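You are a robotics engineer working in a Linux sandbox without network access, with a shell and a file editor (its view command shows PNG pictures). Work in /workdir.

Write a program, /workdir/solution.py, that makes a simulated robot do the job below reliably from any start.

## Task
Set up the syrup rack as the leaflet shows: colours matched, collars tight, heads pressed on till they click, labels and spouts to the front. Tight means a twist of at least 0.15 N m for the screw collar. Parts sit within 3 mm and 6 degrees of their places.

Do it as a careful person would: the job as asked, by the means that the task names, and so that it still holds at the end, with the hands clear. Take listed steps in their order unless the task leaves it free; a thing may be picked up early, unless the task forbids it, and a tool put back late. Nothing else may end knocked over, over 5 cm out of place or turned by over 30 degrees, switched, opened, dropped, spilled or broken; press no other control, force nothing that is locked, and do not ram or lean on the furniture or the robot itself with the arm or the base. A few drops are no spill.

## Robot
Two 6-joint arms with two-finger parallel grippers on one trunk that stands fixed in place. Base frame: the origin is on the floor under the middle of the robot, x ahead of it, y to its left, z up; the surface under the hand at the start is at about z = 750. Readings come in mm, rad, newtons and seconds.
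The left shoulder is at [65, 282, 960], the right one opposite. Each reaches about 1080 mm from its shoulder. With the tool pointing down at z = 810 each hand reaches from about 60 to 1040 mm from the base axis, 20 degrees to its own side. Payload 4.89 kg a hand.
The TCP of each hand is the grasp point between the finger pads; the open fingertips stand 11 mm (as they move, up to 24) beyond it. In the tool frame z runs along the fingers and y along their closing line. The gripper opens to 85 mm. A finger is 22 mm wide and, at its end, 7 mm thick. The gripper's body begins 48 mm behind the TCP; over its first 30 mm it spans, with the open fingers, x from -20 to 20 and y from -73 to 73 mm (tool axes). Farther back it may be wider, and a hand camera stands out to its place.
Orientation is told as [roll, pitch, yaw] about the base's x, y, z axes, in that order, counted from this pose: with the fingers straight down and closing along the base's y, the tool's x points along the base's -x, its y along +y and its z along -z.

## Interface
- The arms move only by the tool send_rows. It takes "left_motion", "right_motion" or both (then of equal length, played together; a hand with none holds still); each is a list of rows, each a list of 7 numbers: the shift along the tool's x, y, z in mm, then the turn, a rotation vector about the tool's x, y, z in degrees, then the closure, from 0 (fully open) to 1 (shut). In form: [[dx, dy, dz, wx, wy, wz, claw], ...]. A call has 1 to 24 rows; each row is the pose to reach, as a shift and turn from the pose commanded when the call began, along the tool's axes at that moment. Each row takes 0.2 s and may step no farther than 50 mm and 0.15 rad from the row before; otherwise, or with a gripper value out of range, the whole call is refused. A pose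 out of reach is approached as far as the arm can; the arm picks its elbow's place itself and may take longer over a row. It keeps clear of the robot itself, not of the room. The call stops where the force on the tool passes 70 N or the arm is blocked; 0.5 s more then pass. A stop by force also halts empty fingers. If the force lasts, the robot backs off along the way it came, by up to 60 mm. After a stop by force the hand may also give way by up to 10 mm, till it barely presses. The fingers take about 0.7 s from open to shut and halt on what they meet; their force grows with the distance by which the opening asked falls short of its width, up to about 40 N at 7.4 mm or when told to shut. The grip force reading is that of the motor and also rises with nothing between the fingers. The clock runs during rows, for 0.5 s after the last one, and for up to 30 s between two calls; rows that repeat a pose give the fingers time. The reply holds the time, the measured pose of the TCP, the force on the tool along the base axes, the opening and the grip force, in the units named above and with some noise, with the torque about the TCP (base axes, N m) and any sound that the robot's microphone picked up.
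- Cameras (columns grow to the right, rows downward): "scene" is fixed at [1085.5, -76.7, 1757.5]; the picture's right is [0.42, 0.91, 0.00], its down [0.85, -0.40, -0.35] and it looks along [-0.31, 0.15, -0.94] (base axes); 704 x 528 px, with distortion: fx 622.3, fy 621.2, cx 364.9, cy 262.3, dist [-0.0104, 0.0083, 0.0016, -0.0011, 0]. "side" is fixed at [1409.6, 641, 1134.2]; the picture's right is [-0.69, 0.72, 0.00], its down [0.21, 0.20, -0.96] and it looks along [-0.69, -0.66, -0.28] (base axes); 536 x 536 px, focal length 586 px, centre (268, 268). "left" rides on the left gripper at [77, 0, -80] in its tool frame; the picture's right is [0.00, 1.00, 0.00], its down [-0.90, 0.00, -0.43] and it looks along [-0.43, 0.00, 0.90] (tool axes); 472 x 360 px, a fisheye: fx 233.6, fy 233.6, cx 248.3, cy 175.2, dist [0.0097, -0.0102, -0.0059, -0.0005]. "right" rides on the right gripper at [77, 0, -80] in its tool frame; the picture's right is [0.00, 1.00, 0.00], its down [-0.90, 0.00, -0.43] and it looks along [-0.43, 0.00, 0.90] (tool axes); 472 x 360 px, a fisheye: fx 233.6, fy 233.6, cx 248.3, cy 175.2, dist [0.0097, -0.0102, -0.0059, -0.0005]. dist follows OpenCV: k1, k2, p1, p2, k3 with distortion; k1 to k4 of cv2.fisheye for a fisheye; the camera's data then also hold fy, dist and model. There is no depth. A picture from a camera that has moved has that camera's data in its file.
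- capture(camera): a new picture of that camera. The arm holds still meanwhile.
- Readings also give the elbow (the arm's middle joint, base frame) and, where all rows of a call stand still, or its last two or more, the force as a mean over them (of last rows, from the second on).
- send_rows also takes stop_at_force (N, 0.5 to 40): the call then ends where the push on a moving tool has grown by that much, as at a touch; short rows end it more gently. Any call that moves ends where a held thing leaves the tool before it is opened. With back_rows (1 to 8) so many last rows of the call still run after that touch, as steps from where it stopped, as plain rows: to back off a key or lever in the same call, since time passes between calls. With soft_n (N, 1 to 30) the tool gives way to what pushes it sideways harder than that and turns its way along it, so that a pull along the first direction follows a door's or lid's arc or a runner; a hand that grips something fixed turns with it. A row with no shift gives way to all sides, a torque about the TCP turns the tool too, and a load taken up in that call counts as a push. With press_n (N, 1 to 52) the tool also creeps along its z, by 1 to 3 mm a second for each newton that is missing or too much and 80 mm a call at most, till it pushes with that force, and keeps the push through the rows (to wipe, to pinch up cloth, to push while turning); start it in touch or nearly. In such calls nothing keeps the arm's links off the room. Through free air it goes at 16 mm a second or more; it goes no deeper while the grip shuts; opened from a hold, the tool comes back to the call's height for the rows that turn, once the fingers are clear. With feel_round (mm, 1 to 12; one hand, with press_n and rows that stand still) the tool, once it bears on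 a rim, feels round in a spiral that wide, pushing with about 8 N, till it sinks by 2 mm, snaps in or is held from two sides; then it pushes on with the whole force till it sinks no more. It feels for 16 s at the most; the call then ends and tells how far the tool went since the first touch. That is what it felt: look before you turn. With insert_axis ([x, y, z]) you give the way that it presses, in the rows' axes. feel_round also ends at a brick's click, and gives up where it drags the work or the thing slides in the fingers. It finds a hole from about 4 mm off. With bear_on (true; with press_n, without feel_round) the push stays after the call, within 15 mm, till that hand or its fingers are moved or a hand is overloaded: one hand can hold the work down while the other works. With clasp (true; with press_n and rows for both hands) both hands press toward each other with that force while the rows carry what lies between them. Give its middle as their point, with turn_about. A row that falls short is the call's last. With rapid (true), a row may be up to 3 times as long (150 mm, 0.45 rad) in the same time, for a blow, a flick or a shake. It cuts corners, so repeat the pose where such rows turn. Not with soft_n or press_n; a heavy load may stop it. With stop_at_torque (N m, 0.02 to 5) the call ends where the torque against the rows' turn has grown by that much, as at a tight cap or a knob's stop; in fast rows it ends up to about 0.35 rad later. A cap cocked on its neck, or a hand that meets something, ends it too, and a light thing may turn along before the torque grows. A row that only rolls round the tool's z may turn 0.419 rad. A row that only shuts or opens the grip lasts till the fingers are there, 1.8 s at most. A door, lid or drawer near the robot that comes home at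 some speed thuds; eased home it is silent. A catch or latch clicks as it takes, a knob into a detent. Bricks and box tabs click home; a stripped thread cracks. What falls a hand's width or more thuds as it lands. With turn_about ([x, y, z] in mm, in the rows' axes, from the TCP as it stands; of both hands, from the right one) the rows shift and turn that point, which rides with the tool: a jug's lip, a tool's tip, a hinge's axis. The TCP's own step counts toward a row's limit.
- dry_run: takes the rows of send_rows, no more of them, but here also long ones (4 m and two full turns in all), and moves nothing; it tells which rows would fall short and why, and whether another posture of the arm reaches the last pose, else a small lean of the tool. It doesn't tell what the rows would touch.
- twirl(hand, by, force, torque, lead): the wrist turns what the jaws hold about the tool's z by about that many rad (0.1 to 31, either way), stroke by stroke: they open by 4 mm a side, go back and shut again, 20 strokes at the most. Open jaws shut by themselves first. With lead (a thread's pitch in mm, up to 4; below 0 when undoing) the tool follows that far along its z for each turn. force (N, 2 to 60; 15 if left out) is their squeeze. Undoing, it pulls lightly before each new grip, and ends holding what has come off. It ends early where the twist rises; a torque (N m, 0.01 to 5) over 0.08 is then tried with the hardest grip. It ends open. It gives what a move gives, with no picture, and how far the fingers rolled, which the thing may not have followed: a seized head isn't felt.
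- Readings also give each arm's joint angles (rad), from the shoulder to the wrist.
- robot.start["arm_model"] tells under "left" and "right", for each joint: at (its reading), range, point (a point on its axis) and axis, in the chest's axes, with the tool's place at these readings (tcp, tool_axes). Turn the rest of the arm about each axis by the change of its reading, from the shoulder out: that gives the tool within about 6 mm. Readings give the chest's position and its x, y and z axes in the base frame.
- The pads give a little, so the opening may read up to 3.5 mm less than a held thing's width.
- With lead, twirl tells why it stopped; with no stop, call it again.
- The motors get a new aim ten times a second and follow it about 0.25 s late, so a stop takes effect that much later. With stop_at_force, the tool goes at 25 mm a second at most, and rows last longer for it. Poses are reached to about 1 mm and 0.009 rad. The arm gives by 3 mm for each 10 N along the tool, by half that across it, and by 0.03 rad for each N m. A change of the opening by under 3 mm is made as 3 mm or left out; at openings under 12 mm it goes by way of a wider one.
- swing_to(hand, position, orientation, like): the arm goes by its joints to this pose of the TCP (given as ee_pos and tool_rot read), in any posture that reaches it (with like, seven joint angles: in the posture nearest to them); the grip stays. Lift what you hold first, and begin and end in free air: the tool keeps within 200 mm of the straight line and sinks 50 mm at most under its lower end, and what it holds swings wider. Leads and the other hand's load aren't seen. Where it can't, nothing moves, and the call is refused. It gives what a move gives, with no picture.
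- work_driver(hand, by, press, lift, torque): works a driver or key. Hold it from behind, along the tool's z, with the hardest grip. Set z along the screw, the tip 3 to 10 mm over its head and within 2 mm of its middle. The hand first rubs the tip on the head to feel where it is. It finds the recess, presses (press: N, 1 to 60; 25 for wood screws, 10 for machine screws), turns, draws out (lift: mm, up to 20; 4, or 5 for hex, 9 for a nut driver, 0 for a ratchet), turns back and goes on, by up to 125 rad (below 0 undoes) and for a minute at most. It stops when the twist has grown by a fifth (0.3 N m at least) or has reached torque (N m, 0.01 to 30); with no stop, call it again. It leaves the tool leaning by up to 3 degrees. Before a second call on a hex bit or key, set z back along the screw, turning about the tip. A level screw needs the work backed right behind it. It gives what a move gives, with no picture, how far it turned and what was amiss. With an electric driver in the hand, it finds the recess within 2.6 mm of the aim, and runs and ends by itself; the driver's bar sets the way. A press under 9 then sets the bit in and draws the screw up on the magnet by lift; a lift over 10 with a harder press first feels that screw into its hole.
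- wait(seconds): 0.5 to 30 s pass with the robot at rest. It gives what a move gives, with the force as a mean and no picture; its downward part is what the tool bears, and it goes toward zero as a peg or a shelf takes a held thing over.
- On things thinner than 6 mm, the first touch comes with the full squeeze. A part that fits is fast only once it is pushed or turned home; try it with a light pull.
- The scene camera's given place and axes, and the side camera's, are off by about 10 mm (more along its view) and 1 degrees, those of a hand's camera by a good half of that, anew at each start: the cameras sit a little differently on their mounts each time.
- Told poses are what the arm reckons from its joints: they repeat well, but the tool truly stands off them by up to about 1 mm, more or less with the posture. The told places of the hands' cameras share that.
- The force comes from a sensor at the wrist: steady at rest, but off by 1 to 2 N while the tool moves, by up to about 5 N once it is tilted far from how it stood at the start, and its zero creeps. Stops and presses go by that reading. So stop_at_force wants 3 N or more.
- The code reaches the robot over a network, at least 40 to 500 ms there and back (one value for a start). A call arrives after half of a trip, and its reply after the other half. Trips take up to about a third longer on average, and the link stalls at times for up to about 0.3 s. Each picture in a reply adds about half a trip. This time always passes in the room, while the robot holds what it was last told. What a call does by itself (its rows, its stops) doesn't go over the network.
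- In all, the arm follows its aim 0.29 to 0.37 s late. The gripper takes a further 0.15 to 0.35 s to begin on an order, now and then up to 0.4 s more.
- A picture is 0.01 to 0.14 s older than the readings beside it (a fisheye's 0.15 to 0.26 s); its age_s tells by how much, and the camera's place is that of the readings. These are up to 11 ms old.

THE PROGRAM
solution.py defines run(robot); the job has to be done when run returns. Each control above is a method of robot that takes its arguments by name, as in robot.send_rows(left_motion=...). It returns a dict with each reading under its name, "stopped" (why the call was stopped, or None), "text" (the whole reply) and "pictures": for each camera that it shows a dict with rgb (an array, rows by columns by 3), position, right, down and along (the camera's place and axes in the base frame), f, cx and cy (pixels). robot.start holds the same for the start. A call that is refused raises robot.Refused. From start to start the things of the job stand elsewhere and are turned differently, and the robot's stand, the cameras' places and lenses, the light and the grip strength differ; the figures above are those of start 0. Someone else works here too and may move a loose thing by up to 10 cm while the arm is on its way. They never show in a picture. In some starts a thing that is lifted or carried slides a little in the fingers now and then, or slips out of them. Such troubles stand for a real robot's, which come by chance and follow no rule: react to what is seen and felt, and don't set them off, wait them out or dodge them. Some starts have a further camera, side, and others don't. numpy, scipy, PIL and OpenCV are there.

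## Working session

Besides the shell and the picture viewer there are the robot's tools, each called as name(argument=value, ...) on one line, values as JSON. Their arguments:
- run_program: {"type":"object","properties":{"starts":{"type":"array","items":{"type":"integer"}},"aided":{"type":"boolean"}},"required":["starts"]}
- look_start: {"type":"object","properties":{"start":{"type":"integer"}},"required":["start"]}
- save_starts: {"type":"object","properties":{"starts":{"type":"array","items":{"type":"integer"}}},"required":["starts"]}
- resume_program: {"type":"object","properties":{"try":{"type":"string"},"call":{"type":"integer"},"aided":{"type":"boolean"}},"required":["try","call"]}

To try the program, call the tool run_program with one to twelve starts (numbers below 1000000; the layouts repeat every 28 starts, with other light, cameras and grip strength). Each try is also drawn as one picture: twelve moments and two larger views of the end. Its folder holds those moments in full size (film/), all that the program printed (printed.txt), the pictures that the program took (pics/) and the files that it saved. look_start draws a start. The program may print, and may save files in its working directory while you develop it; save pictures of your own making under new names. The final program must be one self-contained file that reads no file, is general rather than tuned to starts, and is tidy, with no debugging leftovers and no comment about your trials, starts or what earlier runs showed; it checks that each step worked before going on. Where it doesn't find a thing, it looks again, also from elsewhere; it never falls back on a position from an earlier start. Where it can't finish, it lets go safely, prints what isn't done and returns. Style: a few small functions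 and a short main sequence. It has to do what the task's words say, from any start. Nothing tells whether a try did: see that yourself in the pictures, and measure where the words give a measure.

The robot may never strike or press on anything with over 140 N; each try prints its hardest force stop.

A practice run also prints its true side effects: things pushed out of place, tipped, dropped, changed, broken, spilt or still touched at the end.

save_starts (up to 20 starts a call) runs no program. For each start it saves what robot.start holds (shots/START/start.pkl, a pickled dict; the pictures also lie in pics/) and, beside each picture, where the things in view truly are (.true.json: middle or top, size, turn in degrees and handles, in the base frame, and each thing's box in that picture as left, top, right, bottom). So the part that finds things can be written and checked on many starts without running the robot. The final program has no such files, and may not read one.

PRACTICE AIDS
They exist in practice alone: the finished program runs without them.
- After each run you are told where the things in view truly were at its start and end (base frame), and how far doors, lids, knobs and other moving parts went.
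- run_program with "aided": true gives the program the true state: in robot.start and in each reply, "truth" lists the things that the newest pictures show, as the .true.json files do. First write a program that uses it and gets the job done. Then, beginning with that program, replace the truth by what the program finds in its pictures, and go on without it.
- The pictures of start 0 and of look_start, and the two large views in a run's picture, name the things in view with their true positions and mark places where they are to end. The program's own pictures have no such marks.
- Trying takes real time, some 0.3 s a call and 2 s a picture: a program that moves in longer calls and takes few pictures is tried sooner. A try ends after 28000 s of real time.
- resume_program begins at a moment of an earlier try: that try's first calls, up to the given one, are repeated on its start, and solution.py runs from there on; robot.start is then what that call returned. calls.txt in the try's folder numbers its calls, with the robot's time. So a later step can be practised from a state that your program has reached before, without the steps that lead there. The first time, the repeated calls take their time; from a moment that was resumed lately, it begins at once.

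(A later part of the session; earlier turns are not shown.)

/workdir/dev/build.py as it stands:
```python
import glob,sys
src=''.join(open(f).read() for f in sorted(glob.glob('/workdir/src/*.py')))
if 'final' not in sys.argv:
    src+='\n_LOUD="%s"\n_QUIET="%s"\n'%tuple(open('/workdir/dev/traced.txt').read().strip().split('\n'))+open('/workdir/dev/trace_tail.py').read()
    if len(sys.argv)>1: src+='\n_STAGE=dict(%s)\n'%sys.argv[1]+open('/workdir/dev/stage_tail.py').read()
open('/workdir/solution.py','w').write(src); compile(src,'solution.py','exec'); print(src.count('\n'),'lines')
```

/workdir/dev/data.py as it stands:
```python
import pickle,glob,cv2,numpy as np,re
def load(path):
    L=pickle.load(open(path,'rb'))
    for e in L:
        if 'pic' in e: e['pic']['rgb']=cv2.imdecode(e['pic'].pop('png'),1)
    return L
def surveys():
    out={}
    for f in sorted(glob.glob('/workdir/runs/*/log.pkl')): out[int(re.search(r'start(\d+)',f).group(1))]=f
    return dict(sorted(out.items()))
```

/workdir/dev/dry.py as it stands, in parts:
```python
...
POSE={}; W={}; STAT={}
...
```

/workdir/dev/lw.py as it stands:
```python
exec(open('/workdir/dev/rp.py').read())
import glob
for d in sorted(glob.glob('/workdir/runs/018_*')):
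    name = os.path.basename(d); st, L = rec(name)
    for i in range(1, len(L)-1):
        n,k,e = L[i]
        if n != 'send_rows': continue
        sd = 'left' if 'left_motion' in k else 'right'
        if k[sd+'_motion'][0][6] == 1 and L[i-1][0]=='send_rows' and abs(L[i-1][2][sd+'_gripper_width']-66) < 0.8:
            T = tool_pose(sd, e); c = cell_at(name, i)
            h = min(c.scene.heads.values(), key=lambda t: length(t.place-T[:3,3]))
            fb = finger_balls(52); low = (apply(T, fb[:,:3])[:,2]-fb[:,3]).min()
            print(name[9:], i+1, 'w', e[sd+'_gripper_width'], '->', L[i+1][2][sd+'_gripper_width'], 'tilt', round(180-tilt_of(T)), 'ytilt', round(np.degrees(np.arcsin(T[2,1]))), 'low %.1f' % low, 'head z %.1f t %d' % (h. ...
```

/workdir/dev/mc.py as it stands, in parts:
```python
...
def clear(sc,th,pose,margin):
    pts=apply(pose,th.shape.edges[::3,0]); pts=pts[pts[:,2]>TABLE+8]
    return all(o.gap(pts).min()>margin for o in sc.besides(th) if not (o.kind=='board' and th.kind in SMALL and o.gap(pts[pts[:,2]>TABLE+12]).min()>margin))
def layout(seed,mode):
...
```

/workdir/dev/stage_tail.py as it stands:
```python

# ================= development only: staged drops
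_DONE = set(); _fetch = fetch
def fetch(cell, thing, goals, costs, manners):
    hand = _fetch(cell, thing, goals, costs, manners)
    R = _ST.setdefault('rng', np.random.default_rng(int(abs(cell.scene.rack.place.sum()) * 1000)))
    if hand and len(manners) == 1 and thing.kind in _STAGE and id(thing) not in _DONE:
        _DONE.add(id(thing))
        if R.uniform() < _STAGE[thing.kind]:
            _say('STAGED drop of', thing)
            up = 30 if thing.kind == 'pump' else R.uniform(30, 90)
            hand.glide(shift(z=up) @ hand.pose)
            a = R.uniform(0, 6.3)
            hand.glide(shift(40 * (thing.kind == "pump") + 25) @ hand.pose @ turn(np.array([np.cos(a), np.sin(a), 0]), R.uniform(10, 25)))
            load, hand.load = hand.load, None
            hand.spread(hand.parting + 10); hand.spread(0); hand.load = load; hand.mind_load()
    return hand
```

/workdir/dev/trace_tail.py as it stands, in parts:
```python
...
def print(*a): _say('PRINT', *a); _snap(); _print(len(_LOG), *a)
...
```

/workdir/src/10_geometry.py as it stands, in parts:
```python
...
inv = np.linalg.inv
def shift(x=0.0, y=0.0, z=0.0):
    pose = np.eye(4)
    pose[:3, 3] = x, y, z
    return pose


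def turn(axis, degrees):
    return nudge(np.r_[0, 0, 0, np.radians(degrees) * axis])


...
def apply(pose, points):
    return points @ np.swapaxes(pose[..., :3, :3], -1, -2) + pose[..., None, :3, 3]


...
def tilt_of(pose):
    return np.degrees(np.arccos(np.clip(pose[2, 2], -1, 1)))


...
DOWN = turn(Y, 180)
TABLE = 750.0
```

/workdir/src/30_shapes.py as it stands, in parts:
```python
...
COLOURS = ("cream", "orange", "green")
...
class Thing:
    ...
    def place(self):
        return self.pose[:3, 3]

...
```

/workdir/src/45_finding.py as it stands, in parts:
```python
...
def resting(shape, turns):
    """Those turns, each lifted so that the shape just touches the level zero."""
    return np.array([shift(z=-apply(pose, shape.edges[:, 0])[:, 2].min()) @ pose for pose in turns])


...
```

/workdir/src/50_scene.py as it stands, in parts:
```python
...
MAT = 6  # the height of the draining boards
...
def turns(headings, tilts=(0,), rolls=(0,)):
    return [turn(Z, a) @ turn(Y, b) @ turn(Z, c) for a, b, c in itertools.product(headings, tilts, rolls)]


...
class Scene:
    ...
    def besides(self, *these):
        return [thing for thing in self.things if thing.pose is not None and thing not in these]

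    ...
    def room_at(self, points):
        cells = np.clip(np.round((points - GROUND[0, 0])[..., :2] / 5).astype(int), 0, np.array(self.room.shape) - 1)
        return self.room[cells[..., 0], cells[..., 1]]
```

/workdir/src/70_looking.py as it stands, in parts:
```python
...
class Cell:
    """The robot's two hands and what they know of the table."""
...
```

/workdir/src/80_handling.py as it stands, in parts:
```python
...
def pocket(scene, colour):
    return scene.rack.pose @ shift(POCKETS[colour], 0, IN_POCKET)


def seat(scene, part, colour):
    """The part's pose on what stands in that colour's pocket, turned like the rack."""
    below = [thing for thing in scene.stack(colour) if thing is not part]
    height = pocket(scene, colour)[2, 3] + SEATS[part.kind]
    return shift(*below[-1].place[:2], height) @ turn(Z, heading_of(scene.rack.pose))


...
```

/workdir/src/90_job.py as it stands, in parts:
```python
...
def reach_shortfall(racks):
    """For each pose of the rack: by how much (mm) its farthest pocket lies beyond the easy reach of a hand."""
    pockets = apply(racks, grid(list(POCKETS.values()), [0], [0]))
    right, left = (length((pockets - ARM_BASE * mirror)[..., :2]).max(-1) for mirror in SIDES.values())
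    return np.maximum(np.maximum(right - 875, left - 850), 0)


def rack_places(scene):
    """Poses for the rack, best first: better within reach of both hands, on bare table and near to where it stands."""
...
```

View /workdir/view/a.png

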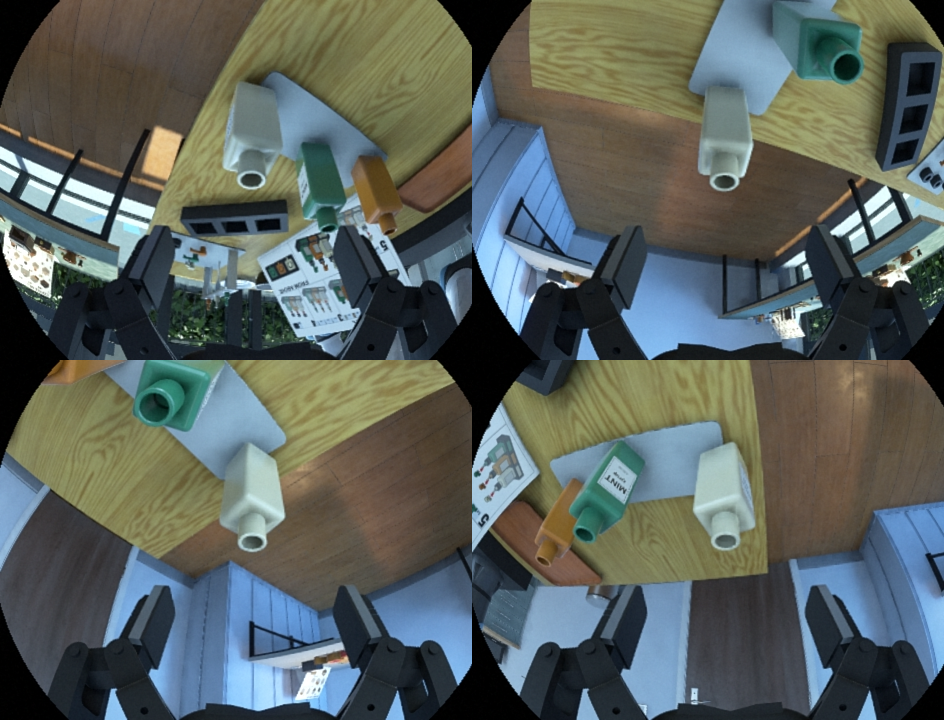

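```bash
cd /workdir && cp solution.py backups/final_v7.py && python3 dev/build.py
```

```text
1781 lines
```

run_program(starts=[2001,2004], aided=true)

```text
start 2001: the program ran to its end; ended at 1163 s after 439 calls; force stops 0; side effects: none; picture: runs/028_start2001/film.png
truly, at the start (base frame, mm): syrup rack middle [746.0, 8.0, 768.0], turned 163.0 degrees; vanilla flask middle [854.0, -238.0, 825.0], turned 76.0 degrees; cream pump middle [645.0, 260.0, 840.0], turned 90.0 degrees; caramel flask middle [622.0, -276.0, 825.0], turned -131.0 degrees; orange pump middle [645.0, 332.0, 840.0], turned 90.0 degrees; mint flask middle [741.0, -278.0, 825.0], turned 29.0 degrees; green pump middle [645.0, 188.0, 840.0], turned 90.0 degrees; screw collar middle [815.0, 188.0, 766.0], turned 90.0 degrees; cream pump head middle [744.0, 332.0, 768.0], turned 90.0 degrees; screw collar middle [815.0, 260.0, 766.0], turned 90.0 degrees; orange pump head middle [744.0, 188.0, 768.0], turned 90.0 degrees; screw collar middle [831.0, 342.0, 766.0], turned 133.0 degrees; green pump head middle [751.0, 271.0, 768.0], turned 138.0 degrees; wide draining board middle [730.0, 260.0, 814.0], turned 90.0 degrees; narrow draining board middle [724.0, -229.0, 753.0], turned 90.0 degrees; leaflet middle [462.0, -22.0, 883.0], turned 94.0 degrees
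truly, at the end (base frame, mm): syrup rack middle [730.0, 25.0, 768.0], turned 163.0 degrees; vanilla flask middle [800.0, 4.0, 827.0], turned 163.0 degrees; cream pump middle [800.0, 4.0, 858.0], turned 96.0 degrees; caramel flask middle [731.0, 24.0, 827.0], turned 163.0 degrees; orange pump middle [731.0, 25.0, 858.0], turned -89.0 degrees; mint flask middle [662.0, 47.0, 827.0], turned 164.0 degrees; green pump middle [662.0, 47.0, 858.0], turned -106.0 degrees; screw collar middle [662.0, 47.0, 892.0], turned 41.0 degrees; cream pump head middle [804.0, 17.0, 939.0], turned 164.0 degrees; screw collar middle [731.0, 24.0, 892.0], turned 51.0 degrees; orange pump head middle [735.0, 38.0, 939.0], turned 161.0 degrees; screw collar middle [800.0, 4.0, 892.0], turned 100.0 degrees; green pump head middle [667.0, 60.0, 939.0], turned 163.0 degrees; saucer middle [423.0, 453.0, 761.0], turned -103.0 degrees; wooden tray middle [435.0, -426.0, 757.0], turned 90.0 degrees; coffee cup middle [394.0, 286.0, 784.0], turned -175.0 degrees

start 2004: the program ran to its end; ended at 1108 s after 447 calls; force stops 0; side effects: none; picture: runs/028_start2004/film.png
truly, at the start (base frame, mm): syrup rack middle [734.0, -29.0, 768.0], turned -141.0 degrees; vanilla flask middle [850.0, -297.0, 825.0], turned 103.0 degrees; cream pump middle [645.0, 260.0, 840.0], turned 90.0 degrees; caramel flask middle [611.0, -297.0, 825.0], turned -151.0 degrees; orange pump middle [645.0, 332.0, 840.0], turned 90.0 degrees; mint flask middle [716.0, -264.0, 825.0], turned 115.0 degrees; green pump middle [645.0, 188.0, 840.0], turned 90.0 degrees; screw collar middle [815.0, 188.0, 766.0], turned 90.0 degrees; cream pump head middle [724.0, 339.0, 768.0], turned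 46.0 degrees; screw collar middle [815.0, 260.0, 766.0], turned 90.0 degrees; orange pump head middle [744.0, 188.0, 768.0], turned 90.0 degrees; screw collar middle [805.0, 344.0, 766.0], turned 10.0 degrees; green pump head middle [744.0, 260.0, 768.0], turned 90.0 degrees; leaflet middle [454.0, -29.0, 883.0], turned 91.0 degrees; narrow draining board middle [717.0, -288.0, 753.0], turned 87.0 degrees; wide draining board middle [730.0, 260.0, 814.0], turned 90.0 degrees
truly, at the end (base frame, mm): syrup rack middle [734.0, -29.0, 768.0], turned -141.0 degrees; vanilla flask middle [790.0, 15.0, 827.0], turned -140.0 degrees; cream pump middle [790.0, 15.0, 858.0], turned -43.0 degrees; caramel flask middle [734.0, -29.0, 827.0], turned -140.0 degrees; orange pump middle [734.0, -30.0, 858.0], turned -72.0 degrees; mint flask middle [678.0, -75.0, 827.0], turned -141.0 degrees; green pump middle [678.0, -74.0, 858.0], turned -61.0 degrees; screw collar middle [678.0, -75.0, 892.0], turned 115.0 degrees; cream pump head middle [781.0, 26.0, 939.0], turned -140.0 degrees; screw collar middle [734.0, -29.0, 892.0], turned 98.0 degrees; orange pump head middle [725.0, -19.0, 939.0], turned -141.0 degrees; screw collar middle [790.0, 15.0, 892.0], turned 31.0 degrees; green pump head middle [670.0, -64.0, 939.0], turned -141.0 degrees; saucer middle [466.0, 474.0, 761.0], turned -102.0 degrees; wooden tray middle [380.0, -422.0, 757.0], turned 94.0 degrees; coffee cup middle [416.0, 290.0, 784.0], turned -180.0 degrees
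77 Setback: the orange flask slipped out of the fingers.
```

```bash
cd /workdir && for d in runs/0{10,11,12,13,14,15,16,17,18,19,20,21,22,23,24,25,26,27,28}_*; do [ -f $d/printed.txt ] || continue; st=$(grep -c _STAGE $d/solution.py); n=$(grep -c "slipped out" $d/printed.txt); if [ $n -gt 0 ] && [ $st -eq 0 ]; then echo "$(basename $d): $(grep 'slipped out' $d/printed.txt | sed -e 's/.*the \(.*\) slipped.*/\1/' | tr '\n' ',') $(grep -i 'not done' $d/printed.txt | tr '\n' ' ')"; fi; done; for r in 010 011 012 013 014 015 016 017 018 019 020 021 022 023 024 025 026 027; do echo -n "$r:$(ls -d runs/${r}_* 2>/dev/null| wc -l)/$(cat runs/${r}_*/solution.py 2>/dev/null | grep -c '^_STAGE') "; done
```

```text
015_start75: collar,orange head,orange head, 645 Not done: gave up 
015_start78: cream head, 346 Not done: gave up 
016_start82: rack,collar,orange head, 
017_start89: orange flask, 
017_start90: orange flask, 
025_start1018: cream pump, 
025_start1023: cream flask, 
026_start1023: orange head, 
026_start1057: collar, 
027_start2001: orange flask,orange head, Not done: the orange set, from its head on. 
027_start2004: cream flask,orange flask, Not done: the cream set, from its flask on. 
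027_start2005: cream flask, 
027_start2006: cream head,cream head, 
027_start2011: green flask,collar, 
028_start2004: orange flask, 
010:2/0 011:12/0 012:11/0 013:1/0 014:12/0 015:12/0 016:12/0 017:12/0 018:12/12 019:1/0 020:1/0 021:12/12 022:0/0 023:0/0 024:0/0 025:12/0 026:12/0 027:12/0 
```

```bash
cd /workdir && cat dev/trace_tail.py; cat dev/stage_tail.py; cat dev/stuck.py | head -60; cat dev/mcf.sh; wc -l dev/mc.py dev/dry.py dev/lw.py dev/env.py dev/rp.py
```

```text
# ================= development only: record and trace
import pickle as _pk, time as _time, traceback as _tb, functools as _ft, os as _os
_LOG, _TR, _ST = [], [], {'depth': 0, 'truth': []}
np.set_printoptions(precision=2, suppress=True, linewidth=200)
def _say(*a): _TR.append('%3d ' % len(_LOG) + ' ' * _ST['depth'] + ' '.join(str(x) for x in a))
def _p(P): return 'None' if P is None else '(%.1f %.1f %.1f h%.1f t%.1f)' % (*P[:3, 3], heading_of(P), tilt_of(P))
_NAMES = {'cream': 'vanilla', 'orange': 'caramel', 'green': 'mint'}
def _true(th):
    n = {'flask': _NAMES.get(th.colour, '') + ' flask', 'pump': th.colour + ' pump', 'head': th.colour + ' pump head', 'collar': 'screw collar', 'rack': 'syrup rack'}.get(th.kind)
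    c = [t for t in _ST['truth'] if t['name'] == n]
    if not c or th.pose is None: return ''
    mine = apply(th.pose, np.array([{'pump': (0, 0, -48), 'head': (0, -14, 0)}.get(th.kind, (0, 0, 0))], float))[0]
    t = min(c, key=lambda t: length(mine - t['centre']))
    return 'err%s true h%s t%s' % ((mine - t['centre']).round(1), t.get('yaw'), t.get('tilt'))
def _s(x):
    if isinstance(x, Thing): return str(x)
    if isinstance(x, Hand): return x.side
    if isinstance(x, np.ndarray) and x.shape == (4, 4): return _p(x)
    if isinstance(x, (float, np.floating)): return '%.2f' % x
    if isinstance(x, (str, int, bool, np.bool_)): return str(x)
    if isinstance(x, list) and x and isinstance(x[0], Thing): return '[%s+%d]' % (x[0], len(x) - 1)
    if isinstance(x, tuple): return ' '.join(_s(y) for y in x)
    return ''
_SNAPS = []
def _snap():
    c = _ST.get('cell')
    if c: _SNAPS.append((len(_LOG), [{k: v for k, v in vars(t).items() if k != 'shape'} for t in c.scene.things], c.scene.room,
        [dict(reply={k: v for k, v in h.reply.items() if k != 'pictures'}, opening=h.opening, camera_error=h.camera_error, hold=h.hold, origin=h.origin, goal=h.goal, parting=h.parting, manner=None, load=c.scene.things.index(h.load) if h.load else None) for h in c.hands]))
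_ci = Cell.__init__
def _init(c, r): _ci(c, r); _ST['cell'] = c
Cell.__init__ = _init
def _wrap(f, quiet=False):
    @_ft.wraps(f)
    def g(*a, **k):
        if not quiet: _say(f.__name__, _s(a)); _ST['depth'] += 1; _snap()
        t0 = _time.process_time(); r = None
        try:
            r = f(*a, **k); return r
        finally:
            if not quiet: _ST['depth'] -= 1
            ths = [x for x in a if isinstance(x, Thing)] or [x[-1 if x[0].kind == 'flask' else 0] for x in a if isinstance(x, list) and x and isinstance(x[0], Thing)] or [x.load for x in a if isinstance(x, Hand) and x.load]
            h = [x for x in a if isinstance(x, Hand)]
            if quiet or _s(r): _say(f.__name__, _s(a) if quiet else '', '->', _s(r), *([_p(ths[0].pose), '' if ths[0].sure else 'UNSURE', '' if ths[0].faces_known else 'FACES?', _true(ths[0])] if ths and quiet else []),
                               *(['hold', six_of(h[0].hold @ DOWN) * [1, 1, 1, 57.3, 57.3, 57.3]] if 'hold' in f.__name__ and h and h[0].hold is not None else []))
    return g
for _n in _LOUD.split():
    if _n in globals(): globals()[_n] = _wrap(globals()[_n])
for _n in _QUIET.split():
    if '.' in _n:
        _c, _m = _n.split('.')
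        if hasattr(globals()[_c], _m): setattr(globals()[_c], _m, _wrap(getattr(globals()[_c], _m), True))
    elif _n in globals(): globals()[_n] = _wrap(globals()[_n], True)
_print = print
def print(*a): _say('PRINT', *a); _snap(); _print(len(_LOG), *a)
_WAS = {}
def _watch(r):
    if not r.get('truth') or 'left_ee_pos' not in r: return
    tools = [inv(tool_pose(sd, r)) for sd in SIDES]
    collars = [k for k in _WAS if k.startswith('screw collar')]
    for t in r['truth']:
        c = np.array(t['centre']); rel = [apply(P, c[None])[0] for P in tools]; key = t['name']
        if key == 'screw collar':
            cost = lambda k: min(length(_WAS[k][0] - c), *[length(a - b) + 1 for a, b in zip(_WAS[k][1], rel)])
            if len([k for k in _WAS if k.startswith(key)]) < 3 and (not collars or min(map(cost, collars)) > 10): key += str(len([k for k in _WAS if k.startswith(key)]))
            elif collars: key = min(collars, key=cost); collars.remove(key)
        if key in _WAS:
            c0, rel0, t0 = _WAS[key]
            if length(c - c0) > 2.5 and min(length(a - b) for a, b in zip(rel, rel0)) > 3.1:
                j = int(np.argmin([length(x) for x in rel0]))
                _say('!! MOVED', key, c0, '->', c, 'yaw', t0.get('yaw'), t.get('yaw'), 'tilt', t0.get('tilt'), t.get('tilt'), *(['in tool', rel0[j].round(1), rel[j].round(1)] if length(rel0[j]) < 110 else []))
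        _WAS[key] = c, rel, t
class _Rec:
    def __init__(s, r):
        s._r, s.Refused = r, r.Refused; s.start = {k: v for k, v in r.start.items() if k != 'truth'}
        _ST['start'] = {k: v for k, v in s.start.items() if k != 'pictures'}
    def __getattr__(s, n):
        def f(**k):
            r = getattr(s._r, n)(**k); e = {a: b for a, b in r.items() if a != 'pictures'}
            if r.get('pictures'): e['pictures'] = {c: {**p, 'rgb': cv2.imencode('.png', p['rgb'])[1]} for c, p in r['pictures'].items()}
            _LOG.append((n, k, e))
            _watch(r)
            if n == 'capture': _ST['truth'] = r.get('truth') or []
            extra = {a: b for a, b in r.items() if b is not None and not a.startswith(('hardest', 'stops so', 'left_', 'right_', 'chest', 'truth', 'pictures', 'text', 'time_s', 'left joints', 'right joints'))}
            opt = {a: b for a, b in k.items() if 'motion' not in a and a != 'camera'}
            if n != 'capture' and (extra or (opt and list(opt) != ['stop_at_force'])) and not (str(r.get('stopped')).count('changed by as much') and 'heard' not in extra):
                sd = k.get('hand') or ('left' if 'left_motion' in k else 'right')
                _say('*', n, opt, r[sd + '_ee_pos'], 'F', r[sd + '_wrist_force'], 'T', r[sd + '_wrist_torque'], 'w', r[sd + '_gripper_width'], str({a: b for a, b in extra.items() if not a.startswith('stopped in')}).replace("the force on the tool changed by as much as was asked; the commanded pose now lies on the row's", 'FORCE')[:260])
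            return {a: b for a, b in r.items() if a != 'truth'}
        return f
_run = run
def run(robot):
    t0 = _time.time()
    try: _run(_Rec(robot))
    except Exception: _say(_tb.format_exc()); _print(_tb.format_exc()[-600:])
    finally:
        import resource
        _say('real %.0f s, cpu %.0f s, %d MB' % (_time.time() - t0, _time.process_time(), resource.getrusage(0).ru_maxrss / 1000))
        open('trace.txt', 'w').write('\n'.join(_TR) + '\n')
        if type(robot).__name__ != 'Replay': _pk.dump((_ST['start'], _LOG), open('rec.pkl', 'wb')); _pk.dump(_SNAPS, open('snaps.pkl', 'wb'))

# ================= development only: staged drops
_DONE = set(); _fetch = fetch
def fetch(cell, thing, goals, costs, manners):
    hand = _fetch(cell, thing, goals, costs, manners)
    R = _ST.setdefault('rng', np.random.default_rng(int(abs(cell.scene.rack.place.sum()) * 1000)))
    if hand and len(manners) == 1 and thing.kind in _STAGE and id(thing) not in _DONE:
        _DONE.add(id(thing))
        if R.uniform() < _STAGE[thing.kind]:
            _say('STAGED drop of', thing)
            up = 30 if thing.kind == 'pump' else R.uniform(30, 90)
            hand.glide(shift(z=up) @ hand.pose)
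            a = R.uniform(0, 6.3)
            hand.glide(shift(40 * (thing.kind == "pump") + 25) @ hand.pose @ turn(np.array([np.cos(a), np.sin(a), 0]), R.uniform(10, 25)))
            load, hand.load = hand.load, None
            hand.spread(hand.parting + 10); hand.spread(0); hand.load = load; hand.mind_load()
    return hand
exec(open('/workdir/dev/rp.py').read())
for run, call, kind, col in [('114',538,'heads','orange'),('117',325,'heads','cream'),('125',531,'heads','orange'),('128',665,'heads','green'),('118',422,'heads','orange'),('130',921,'heads','orange'),('136',291,'pumps','orange'),('136',225,'pumps','orange')]:
    c = cell_at('018_start'+run, call); sc = c.scene
    for t in sc.things: t.failed_grips = []
    th = getattr(sc, kind)[col]
    rel = inv(sc.board.pose) @ th.pose
    print(run, th, rel[:3,3].round(0), 'tilt %d' % tilt_of(th.pose), 'axis', rel[:3,2].round(1), 'spout', (-rel[:3,1]).round(1))
    ms = [BY_TOP[th.kind], *ANYHOW[th.kind]]
    print('   usable at start', [[int(np.isfinite(awkwardness(h, th.pose @ m.grips, m, sc.besides(th))).sum()) for h in c.hands] for m in ms])
    for a in attitudes(th):
        r = plan(c, th, *free_spots(sc, th, a), ms)
        print('   ', round(tilt_of(a)), r and (r[0].side, ms.index(r[1]), r[3][:3,3].round(0), round(180 - tilt_of(th.pose @ r[2]))))
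#!/bin/bash
sed -e 's/PRINT //g; s/ | Not done.*/ FAIL/; s/no hand has a free grip on/NOGRIP/; s/| the [a-z ]* has to be taken anew//g; s/ tilt [0-9]* at//; s/\([lr]\):\(.\)[a-z]*_[a-z]*/\1\2/g' | cut -c1-150
   36 dev/mc.py
   47 dev/dry.py
   13 dev/lw.py
   40 dev/env.py
   34 dev/rp.py
  170 total
```

```bash
cd /workdir && cat > solution.py <<'E'
def run(robot):
    s = robot.start
    print(s["text"][:900])
    for t in s.get("truth") or []:
        if "flask" in t["name"]: print(t["name"], t["centre"], t.get("tilt"))
E
cat dev/mc.py dev/dry.py dev/rp.py; cat dev/env.py | head -40
```

```text
# planner on random layouts: mc.py PART FROM TO MODE
__name__='x'; exec(open('/workdir/dev/dry.py').read())
import builtins
def clear(sc,th,pose,margin):
    pts=apply(pose,th.shape.edges[::3,0]); pts=pts[pts[:,2]>TABLE+8]
    return all(o.gap(pts).min()>margin for o in sc.besides(th) if not (o.kind=='board' and th.kind in SMALL and o.gap(pts[pts[:,2]>TABLE+12]).min()>margin))
def layout(seed,mode):
    R=np.random.default_rng(seed); s=sorted(surveys())[seed%len(surveys())]
    poses,room=pickle.load(open(f'cache/found{s}.pkl','rb')); sc=Scene()
    for t,p in zip(sc.things,poses): t.pose=p
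    tags=[]
    def move(t,r,rest=None,margin=6):
        for _ in range(200):
            a,d=R.uniform(0,6.3),r*np.sqrt(R.uniform())
            base=t.pose if rest is None else shift(*t.place[:2],TABLE+MAT)@rest
            p=shift(*base[:3,3]+[d*np.cos(a),d*np.sin(a),0])@turn(Z,R.uniform(0,360))@shift(*-base[:3,3])@base
            if clear(sc,t,p,margin) and p[0,3]<960: t.pose=p; return
    move(sc.rack,30,margin=15)
    for t in sc.flasks.values():
        if upright(t): move(t,60,margin=12)
    for t in [*sc.collars.values(),*sc.heads.values()]: move(t,90 if R.uniform()<0.2 else 25)
    if mode:
        t=list(getattr(sc,mode+'s').values())[R.integers(3)]
        ways={'pump':turns([0],[85]),'collar':turns([0],[90]),'head':turns([0],[84],(13,167))+turns([0],[180])}[mode]
        k=R.integers(len(ways)); move(t,140,resting(t.shape,ways)[k],2); tags.append('%s tilt %.0f at %s'%(t,tilt_of(t.pose),t.place.round()))
    return s,[t.pose for t in sc.things],room,tags
if len(sys.argv)>3:
  mode=sys.argv[4] if len(sys.argv)>4 else ''
  for seed in (range(int(sys.argv[2]),int(sys.argv[3])) if sys.argv[2]!='=' else eval(sys.argv[3]))[int(sys.argv[1])::2]:
    s,poses,room,tags=layout(seed,mode); t0=time.time()
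    print=lambda *a:STAT['log'].append('PRINT '+' '.join(map(str,a)))
    try: dry(poses,room)
    except Exception: STAT['log'].append('PRINT CRASH '+traceback.format_exc()[-100:].replace('\n',' '))
    del print
    odd=[x for x in dict.fromkeys(STAT['log']) if x.startswith(('PRINT','limit','gap')) or (mode and mode in x)]
    print(seed,s,'%.0fs'%(time.time()-t0),*tags,*odd,sep=' | ',flush=True)
# kinematic stand-in: tests plans and routes only
exec(open('/workdir/dev/env.py').read())
import traceback
POSE={}; W={}; STAT={}
Hand.pose=property(lambda h:POSE[h.side]); Hand.width=property(lambda h:W[h.side]); Hand.push=0
def send(h,poses,**o):
    for a,b in zip([h.pose]+list(poses),poses):
        d=six_of(inv(a)@b); assert length(d[:3])<50 and length(d[3:])<0.15,('step',d)
    J=backward(h.side,np.array(poses)); STAT['rows']+=len(poses)+5
    g=h.clearance(J,h.width,[t for t in h.scene.besides(h.load) if length(t.place-STAT.get('at',0))>1])
    if joint_room(J).min()<-0.06: STAT['log'].append('limit %.2f %s'%(joint_room(J).min(),np.nan_to_num(np.minimum(J-JOINT_RANGE[:,0],JOINT_RANGE[:,1]-J),nan=-1).min(0).argmin()))
    if STAT.get('travel') and g.min()<3: STAT['log'].append('gap %.0f'%g.min())
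    POSE[h.side]=poses[-1]; W[h.side]=h.opening or STAT['w']; h.reply={'stopped':None,'text':'','heard':'snap' if o.get('stop_at_force')==40 else ''}; h.mind_load(); return False
Hand.send=send; Hand.look=lambda h:None
_tr=Hand.travel
def tr(h,p): STAT['travel']=1; _tr(h,p); STAT['travel']=0
Hand.travel=tr
confirm=lambda *a,**k:1; sight_head=lambda *a,**k:1; refit=lambda *a:(np.eye(4),1)
_plan=plan
def plan(c,t,G,C,*a):
    r=_plan(c,t,G,C,*a)
    if r:
        h,m,g,goal=r; STAT['h']=h; STAT['w']=m.widths[0]+3; lean=180-tilt_of(g); pl=180-tilt_of(t.pose@g)
        if lean>1 or pl>1 or t.kind=='rack': STAT['log'].append('%s:%s %.0f>%.0f%s'%(h.side[0],str(t).replace(' ','_'),pl,lean,' ANY'*(m is not BY_TOP[t.kind])+' LYING'*int(tilt_of(goal)>10)))
    return r
def lower(h,goal,start,beyond=4):
    h.settle_at(shift(z=start)@goal@inv(h.hold)); h.glide(goal@inv(h.hold)); return 11 if start==26 else 0
_co=close_on
def close_on(h,t,m,g,goal): STAT['w']=m.widths[0]+3; _co(h,t,m,g,goal)
def know(c,t):
    for o in c.scene.things: o.sure=True
Cell.know=know; Cell.get_to_know=lambda c:True
def dry(poses,room):
    POSE.update(right=shift(577,-234,1120)@DOWN,left=shift(659,309,1130)@DOWN); W.update(left=85,right=85); STAT.update(rows=0,log=[])
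    i=Cell.__init__
    def init(c,r):
        i(c,r); c.scene.room=room; STAT['cell']=c
        for t,p in zip(c.scene.things,poses): t.pose=p; t.sure=True
    Cell.__init__=init
    try: run(types.SimpleNamespace(start={},Refused=KeyError,twirl=lambda **k:{'stopped':'twist','fingers rolled':9}))
    finally: Cell.__init__=i
if __name__=='__main__':
  for s in ([int(a) for a in sys.argv[2:]] or sorted(surveys()))[int(sys.argv[1])::2]:
    poses,room=pickle.load(open(f'cache/found{s}.pkl','rb')); t0=time.time()
    print=lambda *a:STAT['log'].append('PRINT '+' '.join(map(str,a)))
    dry(poses,room); del print
    print(s,'%.0fs'%(time.time()-t0),'rows',STAT['rows'],'rack',length(STAT['cell'].scene.rack.place-poses[2][:3,3]).round(),*dict.fromkeys(STAT['log']),sep=' | ',flush=True)
# helpers for looking into a recorded try
exec(open('/workdir/dev/env.py').read())
import replay as RP
def rec(name):
    start,log=RP.recorded(name); return start,log
def view_at(log,k,err=np.zeros(6)):
    """k = call number (1-based) of a capture"""
    n,a,r=log[k-1]; assert n=='capture',n
    j=k-2
    while 'left_ee_pos' not in log[j][2]: j-=1
    p=r['pictures'][a['camera']]; p={**p,'rgb':cv2.imdecode(p['rgb'],1)}
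    v=View(p,robot_balls(log[j][2]),err); v.read=log[j][2]; v.camera=a['camera']; v.truth=r.get('truth'); v.tool=tool_pose(a['camera'],v.read); return v
def cal(name,log):
    f=f'/workdir/cache/cal_{name}.pkl'
    if not os.path.exists(f):
        E={}
        for s in SIDES:
            ks=[k+1 for k,e in enumerate(log) if e[0]=='capture' and e[1]['camera']==s][:6]
            E[s]=calibrate([view_at(log,k) for k in ks])
        pickle.dump(E,open(f,'wb'))
    return pickle.load(open(f,'rb'))
def cview(name,k):
    s,log=rec(name); E=cal(name,log); return view_at(log,k,E[log[k-1][1]['camera']])
def cell_at(name,k):
    """the program's state at the last snapshot up to call k"""
    sn=[x for x in pickle.load(open(f'/workdir/runs/{name}/snaps.pkl','rb')) if x[0]<=k][-1]
    c=Cell(types.SimpleNamespace(start={})); c.scene.room=sn[2]
    for t,d in zip(c.scene.things,sn[1]): vars(t).update(d)
    for h,d in zip(c.hands,sn[3]): vars(h).update(d); h.load=None if d['load'] is None else c.scene.things[d['load']]
    return c
def bench(s):
    out,T=pickle.load(open(f'/workdir/cache/bench/{s}.pkl','rb'))
    return [View({**p,'rgb':cv2.imdecode(p['rgb'],1)},robot_balls(r),e) for p,r,e in out],T
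BENCH=sorted(int(os.path.basename(f)[:-4]) for f in glob.glob('/workdir/cache/bench/*.pkl'))
import sys,time,glob,os,pickle,types; sys.path.insert(0,'/workdir/dev')
for _f in sorted(glob.glob('/workdir/src/*.py')): exec(compile(open(_f).read(),_f,'exec'))
from data import *; from mont import *
np.set_printoptions(precision=2,suppress=True,linewidth=200)
def views_of(s):
    L=load(surveys()[s]); f=f'/workdir/cache/cal{s}.pkl'; T={}
    for e in L:
        for t in e['truth']: T.setdefault((t['name'],tuple(t['centre'])),t)
    L=L[1:]
    if not os.path.exists(f):
        pickle.dump({c:calibrate([View(e['pic'],robot_balls(e['read']),np.zeros(6)) for e in L if e['tag']=='survey' and e['cam']==c]) for c in SIDES},open(f,'wb'))
    E=pickle.load(open(f,'rb')); V=[]
    for e in L:
        v=View(e['pic'],robot_balls(e['read']),E[e['cam']]); v.tag=e['tag']; v.read=e['read']; v.camera=e['cam']; V.append(v)
    return V,list(T.values())
FL={'vanilla':'cream','caramel':'orange','mint':'green'}
def true_things(T):
    out=[]
    for t in T:
        n=t['name']; P=shift(*t['centre'])@turn(Z,t.get('yaw',0)); w=n.split()
        if n=='syrup rack': th=Thing('rack','dark',P)
        elif w[-1]=='flask': th=Thing('flask',FL[w[0]],P)
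        elif w[-1]=='pump': th=Thing('pump',w[0],P@shift(z=48))
        elif w[-1]=='head': th=Thing('head',w[0],P@shift(y=14))
        elif w[-1]=='collar': th=Thing('collar','dark',P)
        elif n.startswith('wide'): th=Thing('board','pale',shift(*t['centre'][:2],756)@turn(Z,t['yaw']-90))
        elif n=='leaflet': th=Thing('leaflet','pale',shift(*t['centre'][:2],750)@turn(Z,t['yaw']-90)@shift(96.5-74,0,132.6))
        else: continue
        th.t=t; out.append(th)
    return out
def overlay(v,things,scale=3,about=None,size=60,col=(0,0,255)):
    im=cv2.resize(v.rgb[...,::-1],None,fx=scale,fy=scale,interpolation=cv2.INTER_CUBIC)
    for th in things:
        _,_,p,m,l=th.shape.outline(th.pose[None],v.eye); ok=~np.any([o.hides(p,v.eye) for o in things],0)
        for u in (v.project(p[ok])+.5)*scale-.5: cv2.circle(im,tuple(np.round(u*16).astype(int)),14,col,-1,cv2.LINE_AA,4)
    if about is not None:
        c=((v.project(np.array([about],float))[0]+.5)*scale).astype(int); r=size*scale
        im=cv2.copyMakeBorder(im,2*r,2*r,2*r,2*r,cv2.BORDER_CONSTANT); c=np.clip(c,-r,np.array(im.shape[1::-1])-3*r)+2*r
        im=im[c[1]-r:c[1]+r,c[0]-r:c[0]+r]
    return im
```

resume_program(try="027_start2004", call=61, aided=true)

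```text
start 2004: the program ran to its end; ended at 180 s after 0 calls; force stops 0; side effects: syrup flask vanilla on the floor; picture: runs/029_start2004/film.png
truly, at the start (base frame, mm): syrup rack middle [734.0, -29.0, 768.0], turned -141.0 degrees; vanilla flask middle [850.0, -297.0, 825.0], turned 103.0 degrees; cream pump middle [645.0, 260.0, 840.0], turned 90.0 degrees; caramel flask middle [611.0, -297.0, 825.0], turned -151.0 degrees; orange pump middle [645.0, 332.0, 840.0], turned 90.0 degrees; mint flask middle [716.0, -264.0, 825.0], turned 115.0 degrees; green pump middle [645.0, 188.0, 840.0], turned 90.0 degrees; screw collar middle [815.0, 188.0, 766.0], turned 90.0 degrees; cream pump head middle [724.0, 339.0, 768.0], turned 46.0 degrees; screw collar middle [815.0, 260.0, 766.0], turned 90.0 degrees; orange pump head middle [744.0, 188.0, 768.0], turned 90.0 degrees; screw collar middle [805.0, 344.0, 766.0], turned 10.0 degrees; green pump head middle [744.0, 260.0, 768.0], turned 90.0 degrees; leaflet middle [454.0, -29.0, 883.0], turned 91.0 degrees; narrow draining board middle [717.0, -288.0, 753.0], turned 87.0 degrees; wide draining board middle [730.0, 260.0, 814.0], turned 90.0 degrees
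truly, at the end (base frame, mm): syrup rack middle [734.0, -29.0, 768.0], turned -141.0 degrees; vanilla flask middle [973.0, -240.0, 671.0], turned 63.0 degrees; cream pump middle [645.0, 260.0, 840.0], turned 90.0 degrees; caramel flask middle [611.0, -297.0, 825.0], turned -151.0 degrees; orange pump middle [645.0, 332.0, 840.0], turned 90.0 degrees; mint flask middle [716.0, -264.0, 825.0], turned 115.0 degrees; green pump middle [645.0, 188.0, 840.0], turned 90.0 degrees; screw collar middle [815.0, 188.0, 766.0], turned 90.0 degrees; cream pump head middle [724.0, 339.0, 768.0], turned 46.0 degrees; screw collar middle [815.0, 260.0, 766.0], turned 90.0 degrees; orange pump head middle [744.0, 188.0, 768.0], turned 90.0 degrees; screw collar middle [805.0, 344.0, 766.0], turned 10.0 degrees; green pump head middle [744.0, 260.0, 768.0], turned 90.0 degrees; narrow draining board middle [717.0, -288.0, 753.0], turned 87.0 degrees; saucer middle [466.0, 474.0, 761.0], turned -102.0 degrees; coffee cup middle [416.0, 290.0, 784.0], turned -180.0 degrees
time_s: 179.6
left_ee_pos: [420.8, 519.8, 1131.5]
left_tool_rot: [0.002, 0.0, -0.002]
left_wrist_force: [-0.3, 0.0, 0.3]
left_wrist_torque: [0.0, -0.05, 0.0]
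left_gripper_width: 85.1
left_grasp_force: 0.0
left_joint angles: [-0.635, -0.342, 0.0, 1.88, 1.539, 1.573, -0.637]
left_elbow: [-49.9, 330.1, 1360.0]
right_ee_pos: [843.9, -235.9, 1039.0]
right_tool_rot: [0.0, -0.002, -0.962]
right_wrist_force: [-0.1, 0.1, -0.7]
right_wrist_torque: [0.01, -0.03, 0.02]
right_gripper_width: 4.8
right_grasp_force: 1.5
right_joint angles: [0.065, 0.791, 0.0, 0.723, 1.515, 1.573, 1.026]
right_elbow: [361.0, -394.0, 1259.0]
right joints allow a turn about the tool's z of: [1.92, -4.014]
chest position: [-0.1, 0.1, 959.9]
chest axes: [[1.0, 0.0001, 0.0], [-0.0001, 1.0, 0.0], [0.0, 0.0, 1.0]]
heard: thud
stopped in row 9 (right hand): the held thing left the tool; the commanded pose is now the measured one
vanilla flask [967.0, -239.0, 696.0] 163
caramel flask [611.0, -297.0, 825.0] 0
mint flask [716.0, -264.0, 825.0] 0
```

```bash
cd /workdir && cp backups/final_v7.py solution.py && ls runs/027_start2001/pics | tail -70 | grep png | tr '\n' ' '; python3 - <<'E'
import cv2, numpy as np, glob
fs=sorted(glob.glob('/workdir/runs/027_start2001/pics/*.png'))
print(len(fs))
ims=[cv2.imread(f) for f in fs[-14:-8]]
cv2.imwrite('/workdir/view/a.png', np.vstack([np.hstack(ims[:3]),np.hstack(ims[3:])]))
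E
```

```text
467_left.png 470_left.png 474_left.png 477_left.png 480_left.png 482_left.png 486_left.png 490_left.png 493_left.png 496_left.png 500_left.png 502_left.png 505_left.png 508_left.png 512_left.png 516_left.png 519_left.png 521_left.png 525_left.png 528_left.png 531_left.png 534_left.png 538_left.png 541_left.png 545_left.png 548_left.png 551_left.png 554_left.png 557_left.png 560_left.png 564_left.png 574_left.png 579_left.png 583_left.png 589_left.png 124
```

View /workdir/view/a.png

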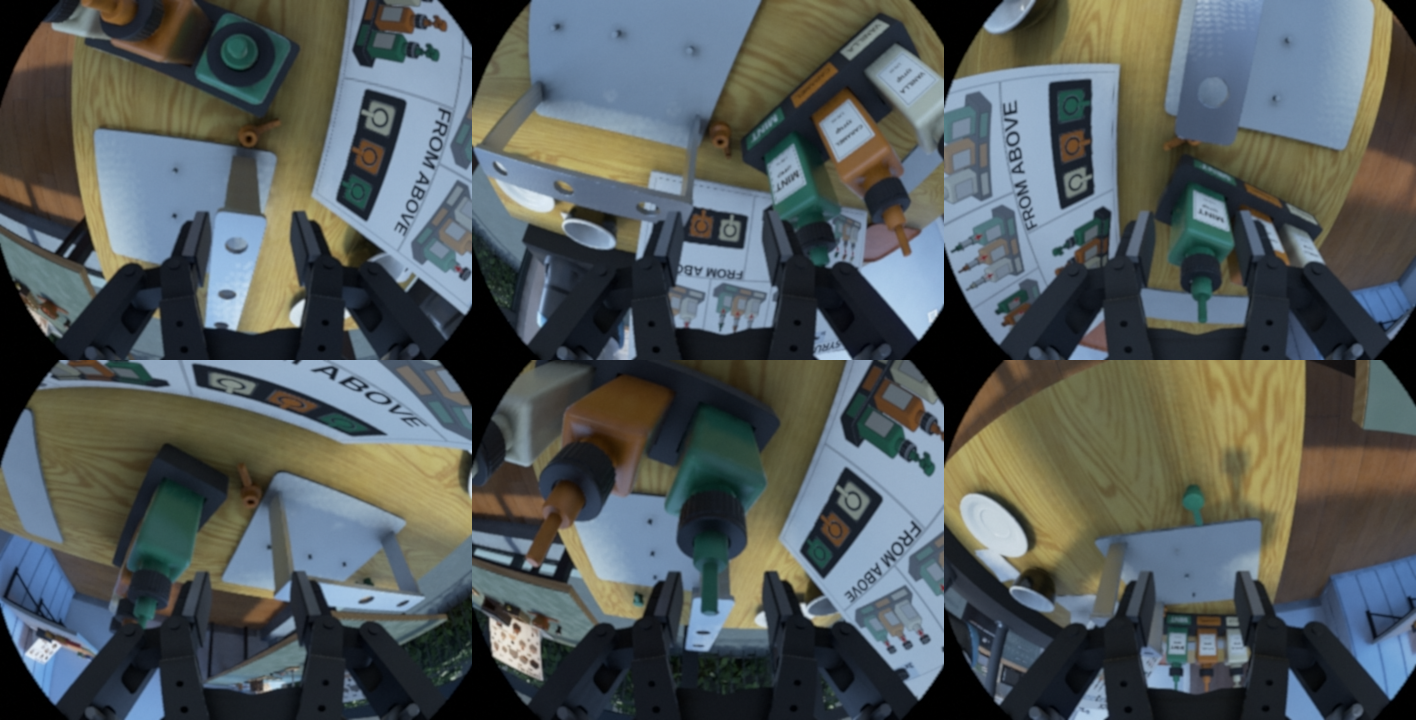

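```bash
cd /workdir && nproc && cat dev/par.sh && cat > dev/mc2.py <<'E'
# a small part dropped somewhere along its carry: mc2.py PART FROM TO KIND
__name__='x'; _argv=None
import sys; _argv=sys.argv; sys.argv=sys.argv[:1]
exec(open('/workdir/dev/mc.py').read()); sys.argv=_argv
def case(seed,kind):
    s,poses,room,_=layout(seed,''); R=np.random.default_rng(seed+999)
    POSE.update(right=shift(420,-520,1130)@DOWN,left=shift(420,520,1130)@DOWN); W.update(left=85,right=85); STAT.update(rows=0,log=[])
    c=Cell(types.SimpleNamespace(start={},Refused=KeyError,twirl=lambda **k:{'stopped':'twist'})); sc=c.scene; sc.room=room
    for t,p in zip(sc.things,poses): t.pose=p; t.sure=True
    for col in COLOURS: sc.flasks[col].pose=pocket(sc,col); sc.flasks[col].home=True
    if reach_shortfall(sc.rack.pose)>10:
        P,_=rack_places(types.SimpleNamespace(rack=sc.rack,room_at=sc.room_at,besides=lambda r:[t for t in sc.besides(r) if t.kind!='flask']))
        if len(P): sc.rack.pose=P[0]
    for col in COLOURS: sc.flasks[col].pose=pocket(sc,col)
    k=R.integers(3); col=COLOURS[k]
    for g in ('pump','collar','head'):
        for j,cc in enumerate(COLOURS):
            if g==kind and j>=k: break
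            t=getattr(sc,g+'s')[cc]; t.pose=seat(sc,t,cc); t.home=True; t.fast=g!='pump'
        if g==kind: break
    t=getattr(sc,kind+'s')[col]; a,b=t.place[:2].copy(),seat(sc,t,col)[:2,3]
    ways={'pump':turns([0],[85]),'collar':turns([0],[90,0,0]),'head':turns([0],[84],(13,167))+turns([0],[180,0])}[kind]
    rest=resting(t.shape,ways)[R.integers(len(ways))]
    for _ in range(500):
        xy=a+(b-a)*np.clip(R.uniform(-0.4,1.2),0,1)+R.normal(0,45,2)
        rel=apply(inv(sc.board.pose),np.r_[xy,TABLE][None])[0]; on=abs(rel[0])<125 and abs(rel[1])<115
        p=shift(*xy,TABLE+MAT*on)@turn(Z,R.uniform(0,360))@rest
        if clear(sc,t,p,1) and sc.room_at(p[:3,3])+on>0: break
    t.pose=p
    return c,t,col
if len(sys.argv)>3:
  kind=sys.argv[4]
  for seed in (range(int(sys.argv[2]),int(sys.argv[3])) if sys.argv[2]!='=' else eval(sys.argv[3]))[int(sys.argv[1])::2]:
    c,t,col=case(seed,kind); t0=time.time(); tag='tilt %3.0f board %s rack %s'%(tilt_of(t.pose),apply(inv(c.scene.board.pose),t.place[None])[0,:2].round(),apply(inv(c.scene.rack.pose),t.place[None])[0,:2].round())
    print=lambda *a:STAT['log'].append('PRINT '+' '.join(map(str,a)))
    ok=False; seen=[]
    for _ in range(12):
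        try:
            if {'head':fit_head,'collar':fit_collar,'pump':insert_pump}[kind](c,col): ok=True; break
        except Trouble as e:
            if 'free grip' in str(e): seen.append('NOGRIP'); break
            if 'anew' not in str(e): seen.append(str(e))
    del print
    print(seed,'OK  ' if ok else 'FAIL','%.0fs'%(time.time()-t0),tag,*dict.fromkeys(seen),'|',*[x for x in STAT['log'] if ':' in x],flush=True)
E
timeout 560 dev/par.sh dev/mc2.py 0 60 head > /tmp/h0.txt; grep -c OK /tmp/h0.txt; grep FAIL /tmp/h0.txt | cut -c1-170
```

```text
2
#!/bin/bash
cd /workdir; export OMP_NUM_THREADS=1 OPENBLAS_NUM_THREADS=1; f=$1; shift
python3 $f 0 "$@" > /tmp/a.txt 2>&1 & python3 $f 1 "$@" > /tmp/b.txt 2>&1; wait; cat /tmp/a.txt /tmp/b.txt | tr -s ' '
43
2 FAIL 10s tilt 180 board [-41. 37.] rack [-300. -45.] | l:green_head 45>135 ANY LYING l:green_head 0>90 ANY LYING l:green_head 0>90 ANY LYING l:green_head 0>90 ANY LYING
16 FAIL 2s tilt 84 board [ 5. -151.] rack [-145. -26.] NOGRIP | l:green_head 20>20
20 FAIL 2s tilt 84 board [-65. -60.] rack [ 163. -126.] NOGRIP | l:green_head 10>10
28 FAIL 2s tilt 84 board [ -76. -162.] rack [-60. -80.] NOGRIP |
32 FAIL 9s tilt 180 board [-59. -16.] rack [-272. -100.] | l:green_head 30>150 ANY LYING r:green_head 45>135 ANY LYING r:green_head 0>90 ANY LYING r:green_head 0>90 ANY L
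48 FAIL 12s tilt 180 board [62. -9.] rack [-243. 67.] | l:cream_head 45>135 ANY LYING l:cream_head 0>90 ANY LYING l:cream_head 0>90 ANY LYING l:cream_head 0>90 ANY LYING 
1 FAIL 52s tilt 180 board [ 0. 73.] rack [-203. 280.] | l:cream_head 15>165 ANY LYING l:cream_head 15>165 ANY LYING l:cream_head 15>165 ANY LYING l:cream_head 15>165 ANY 
5 FAIL 11s tilt 84 board [-3. 14.] rack [265. 201.] | l:green_head 6>90 ANY LYING l:green_head 6>90 ANY LYING l:green_head 6>90 ANY LYING l:green_head 6>90 ANY LYING l:gr
13 FAIL 9s tilt 84 board [ 117. -278.] rack [ 13. -81.] | r:green_head 29>90 ANY LYING r:green_head 6>90 ANY LYING r:green_head 6>90 ANY LYING r:green_head 6>90 ANY LYING
19 FAIL 9s tilt 180 board [ 6. -80.] rack [-175. 86.] | r:green_head 15>165 ANY LYING r:green_head 30>150 ANY LYING r:green_head 0>90 ANY LYING r:green_head 0>90 ANY LYIN
21 FAIL 15s tilt 180 board [-82. -40.] rack [-138. -147.] | l:green_head 45>135 ANY LYING l:green_head 45>135 ANY LYING l:green_head 0>90 ANY LYING l:green_head 0>90 ANY 
23 FAIL 0s tilt 84 board [-79. 7.] rack [ 221. -156.] NOGRIP |
27 FAIL 2s tilt 84 board [ -55. -171.] rack [-95. -60.] NOGRIP |
33 FAIL 8s tilt 0 board [-81. -34.] rack [ 113. -150.] |
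39 FAIL 13s tilt 84 board [ 25. -44.] rack [ -0. 232.] | l:orange_head 6>90 ANY LYING l:orange_head 6>90 ANY LYING l:orange_head 6>90 ANY LYING l:orange_head 6>90 ANY LYI
43 FAIL 0s tilt 84 board [-58. 24.] rack [ 198. -186.] NOGRIP |
49 FAIL 10s tilt 180 board [30. 39.] rack [-202. 257.] | l:green_head 60>120 ANY LYING l:green_head 0>90 ANY LYING l:green_head 0>90 ANY LYING l:green_head 0>90 ANY LYING
```

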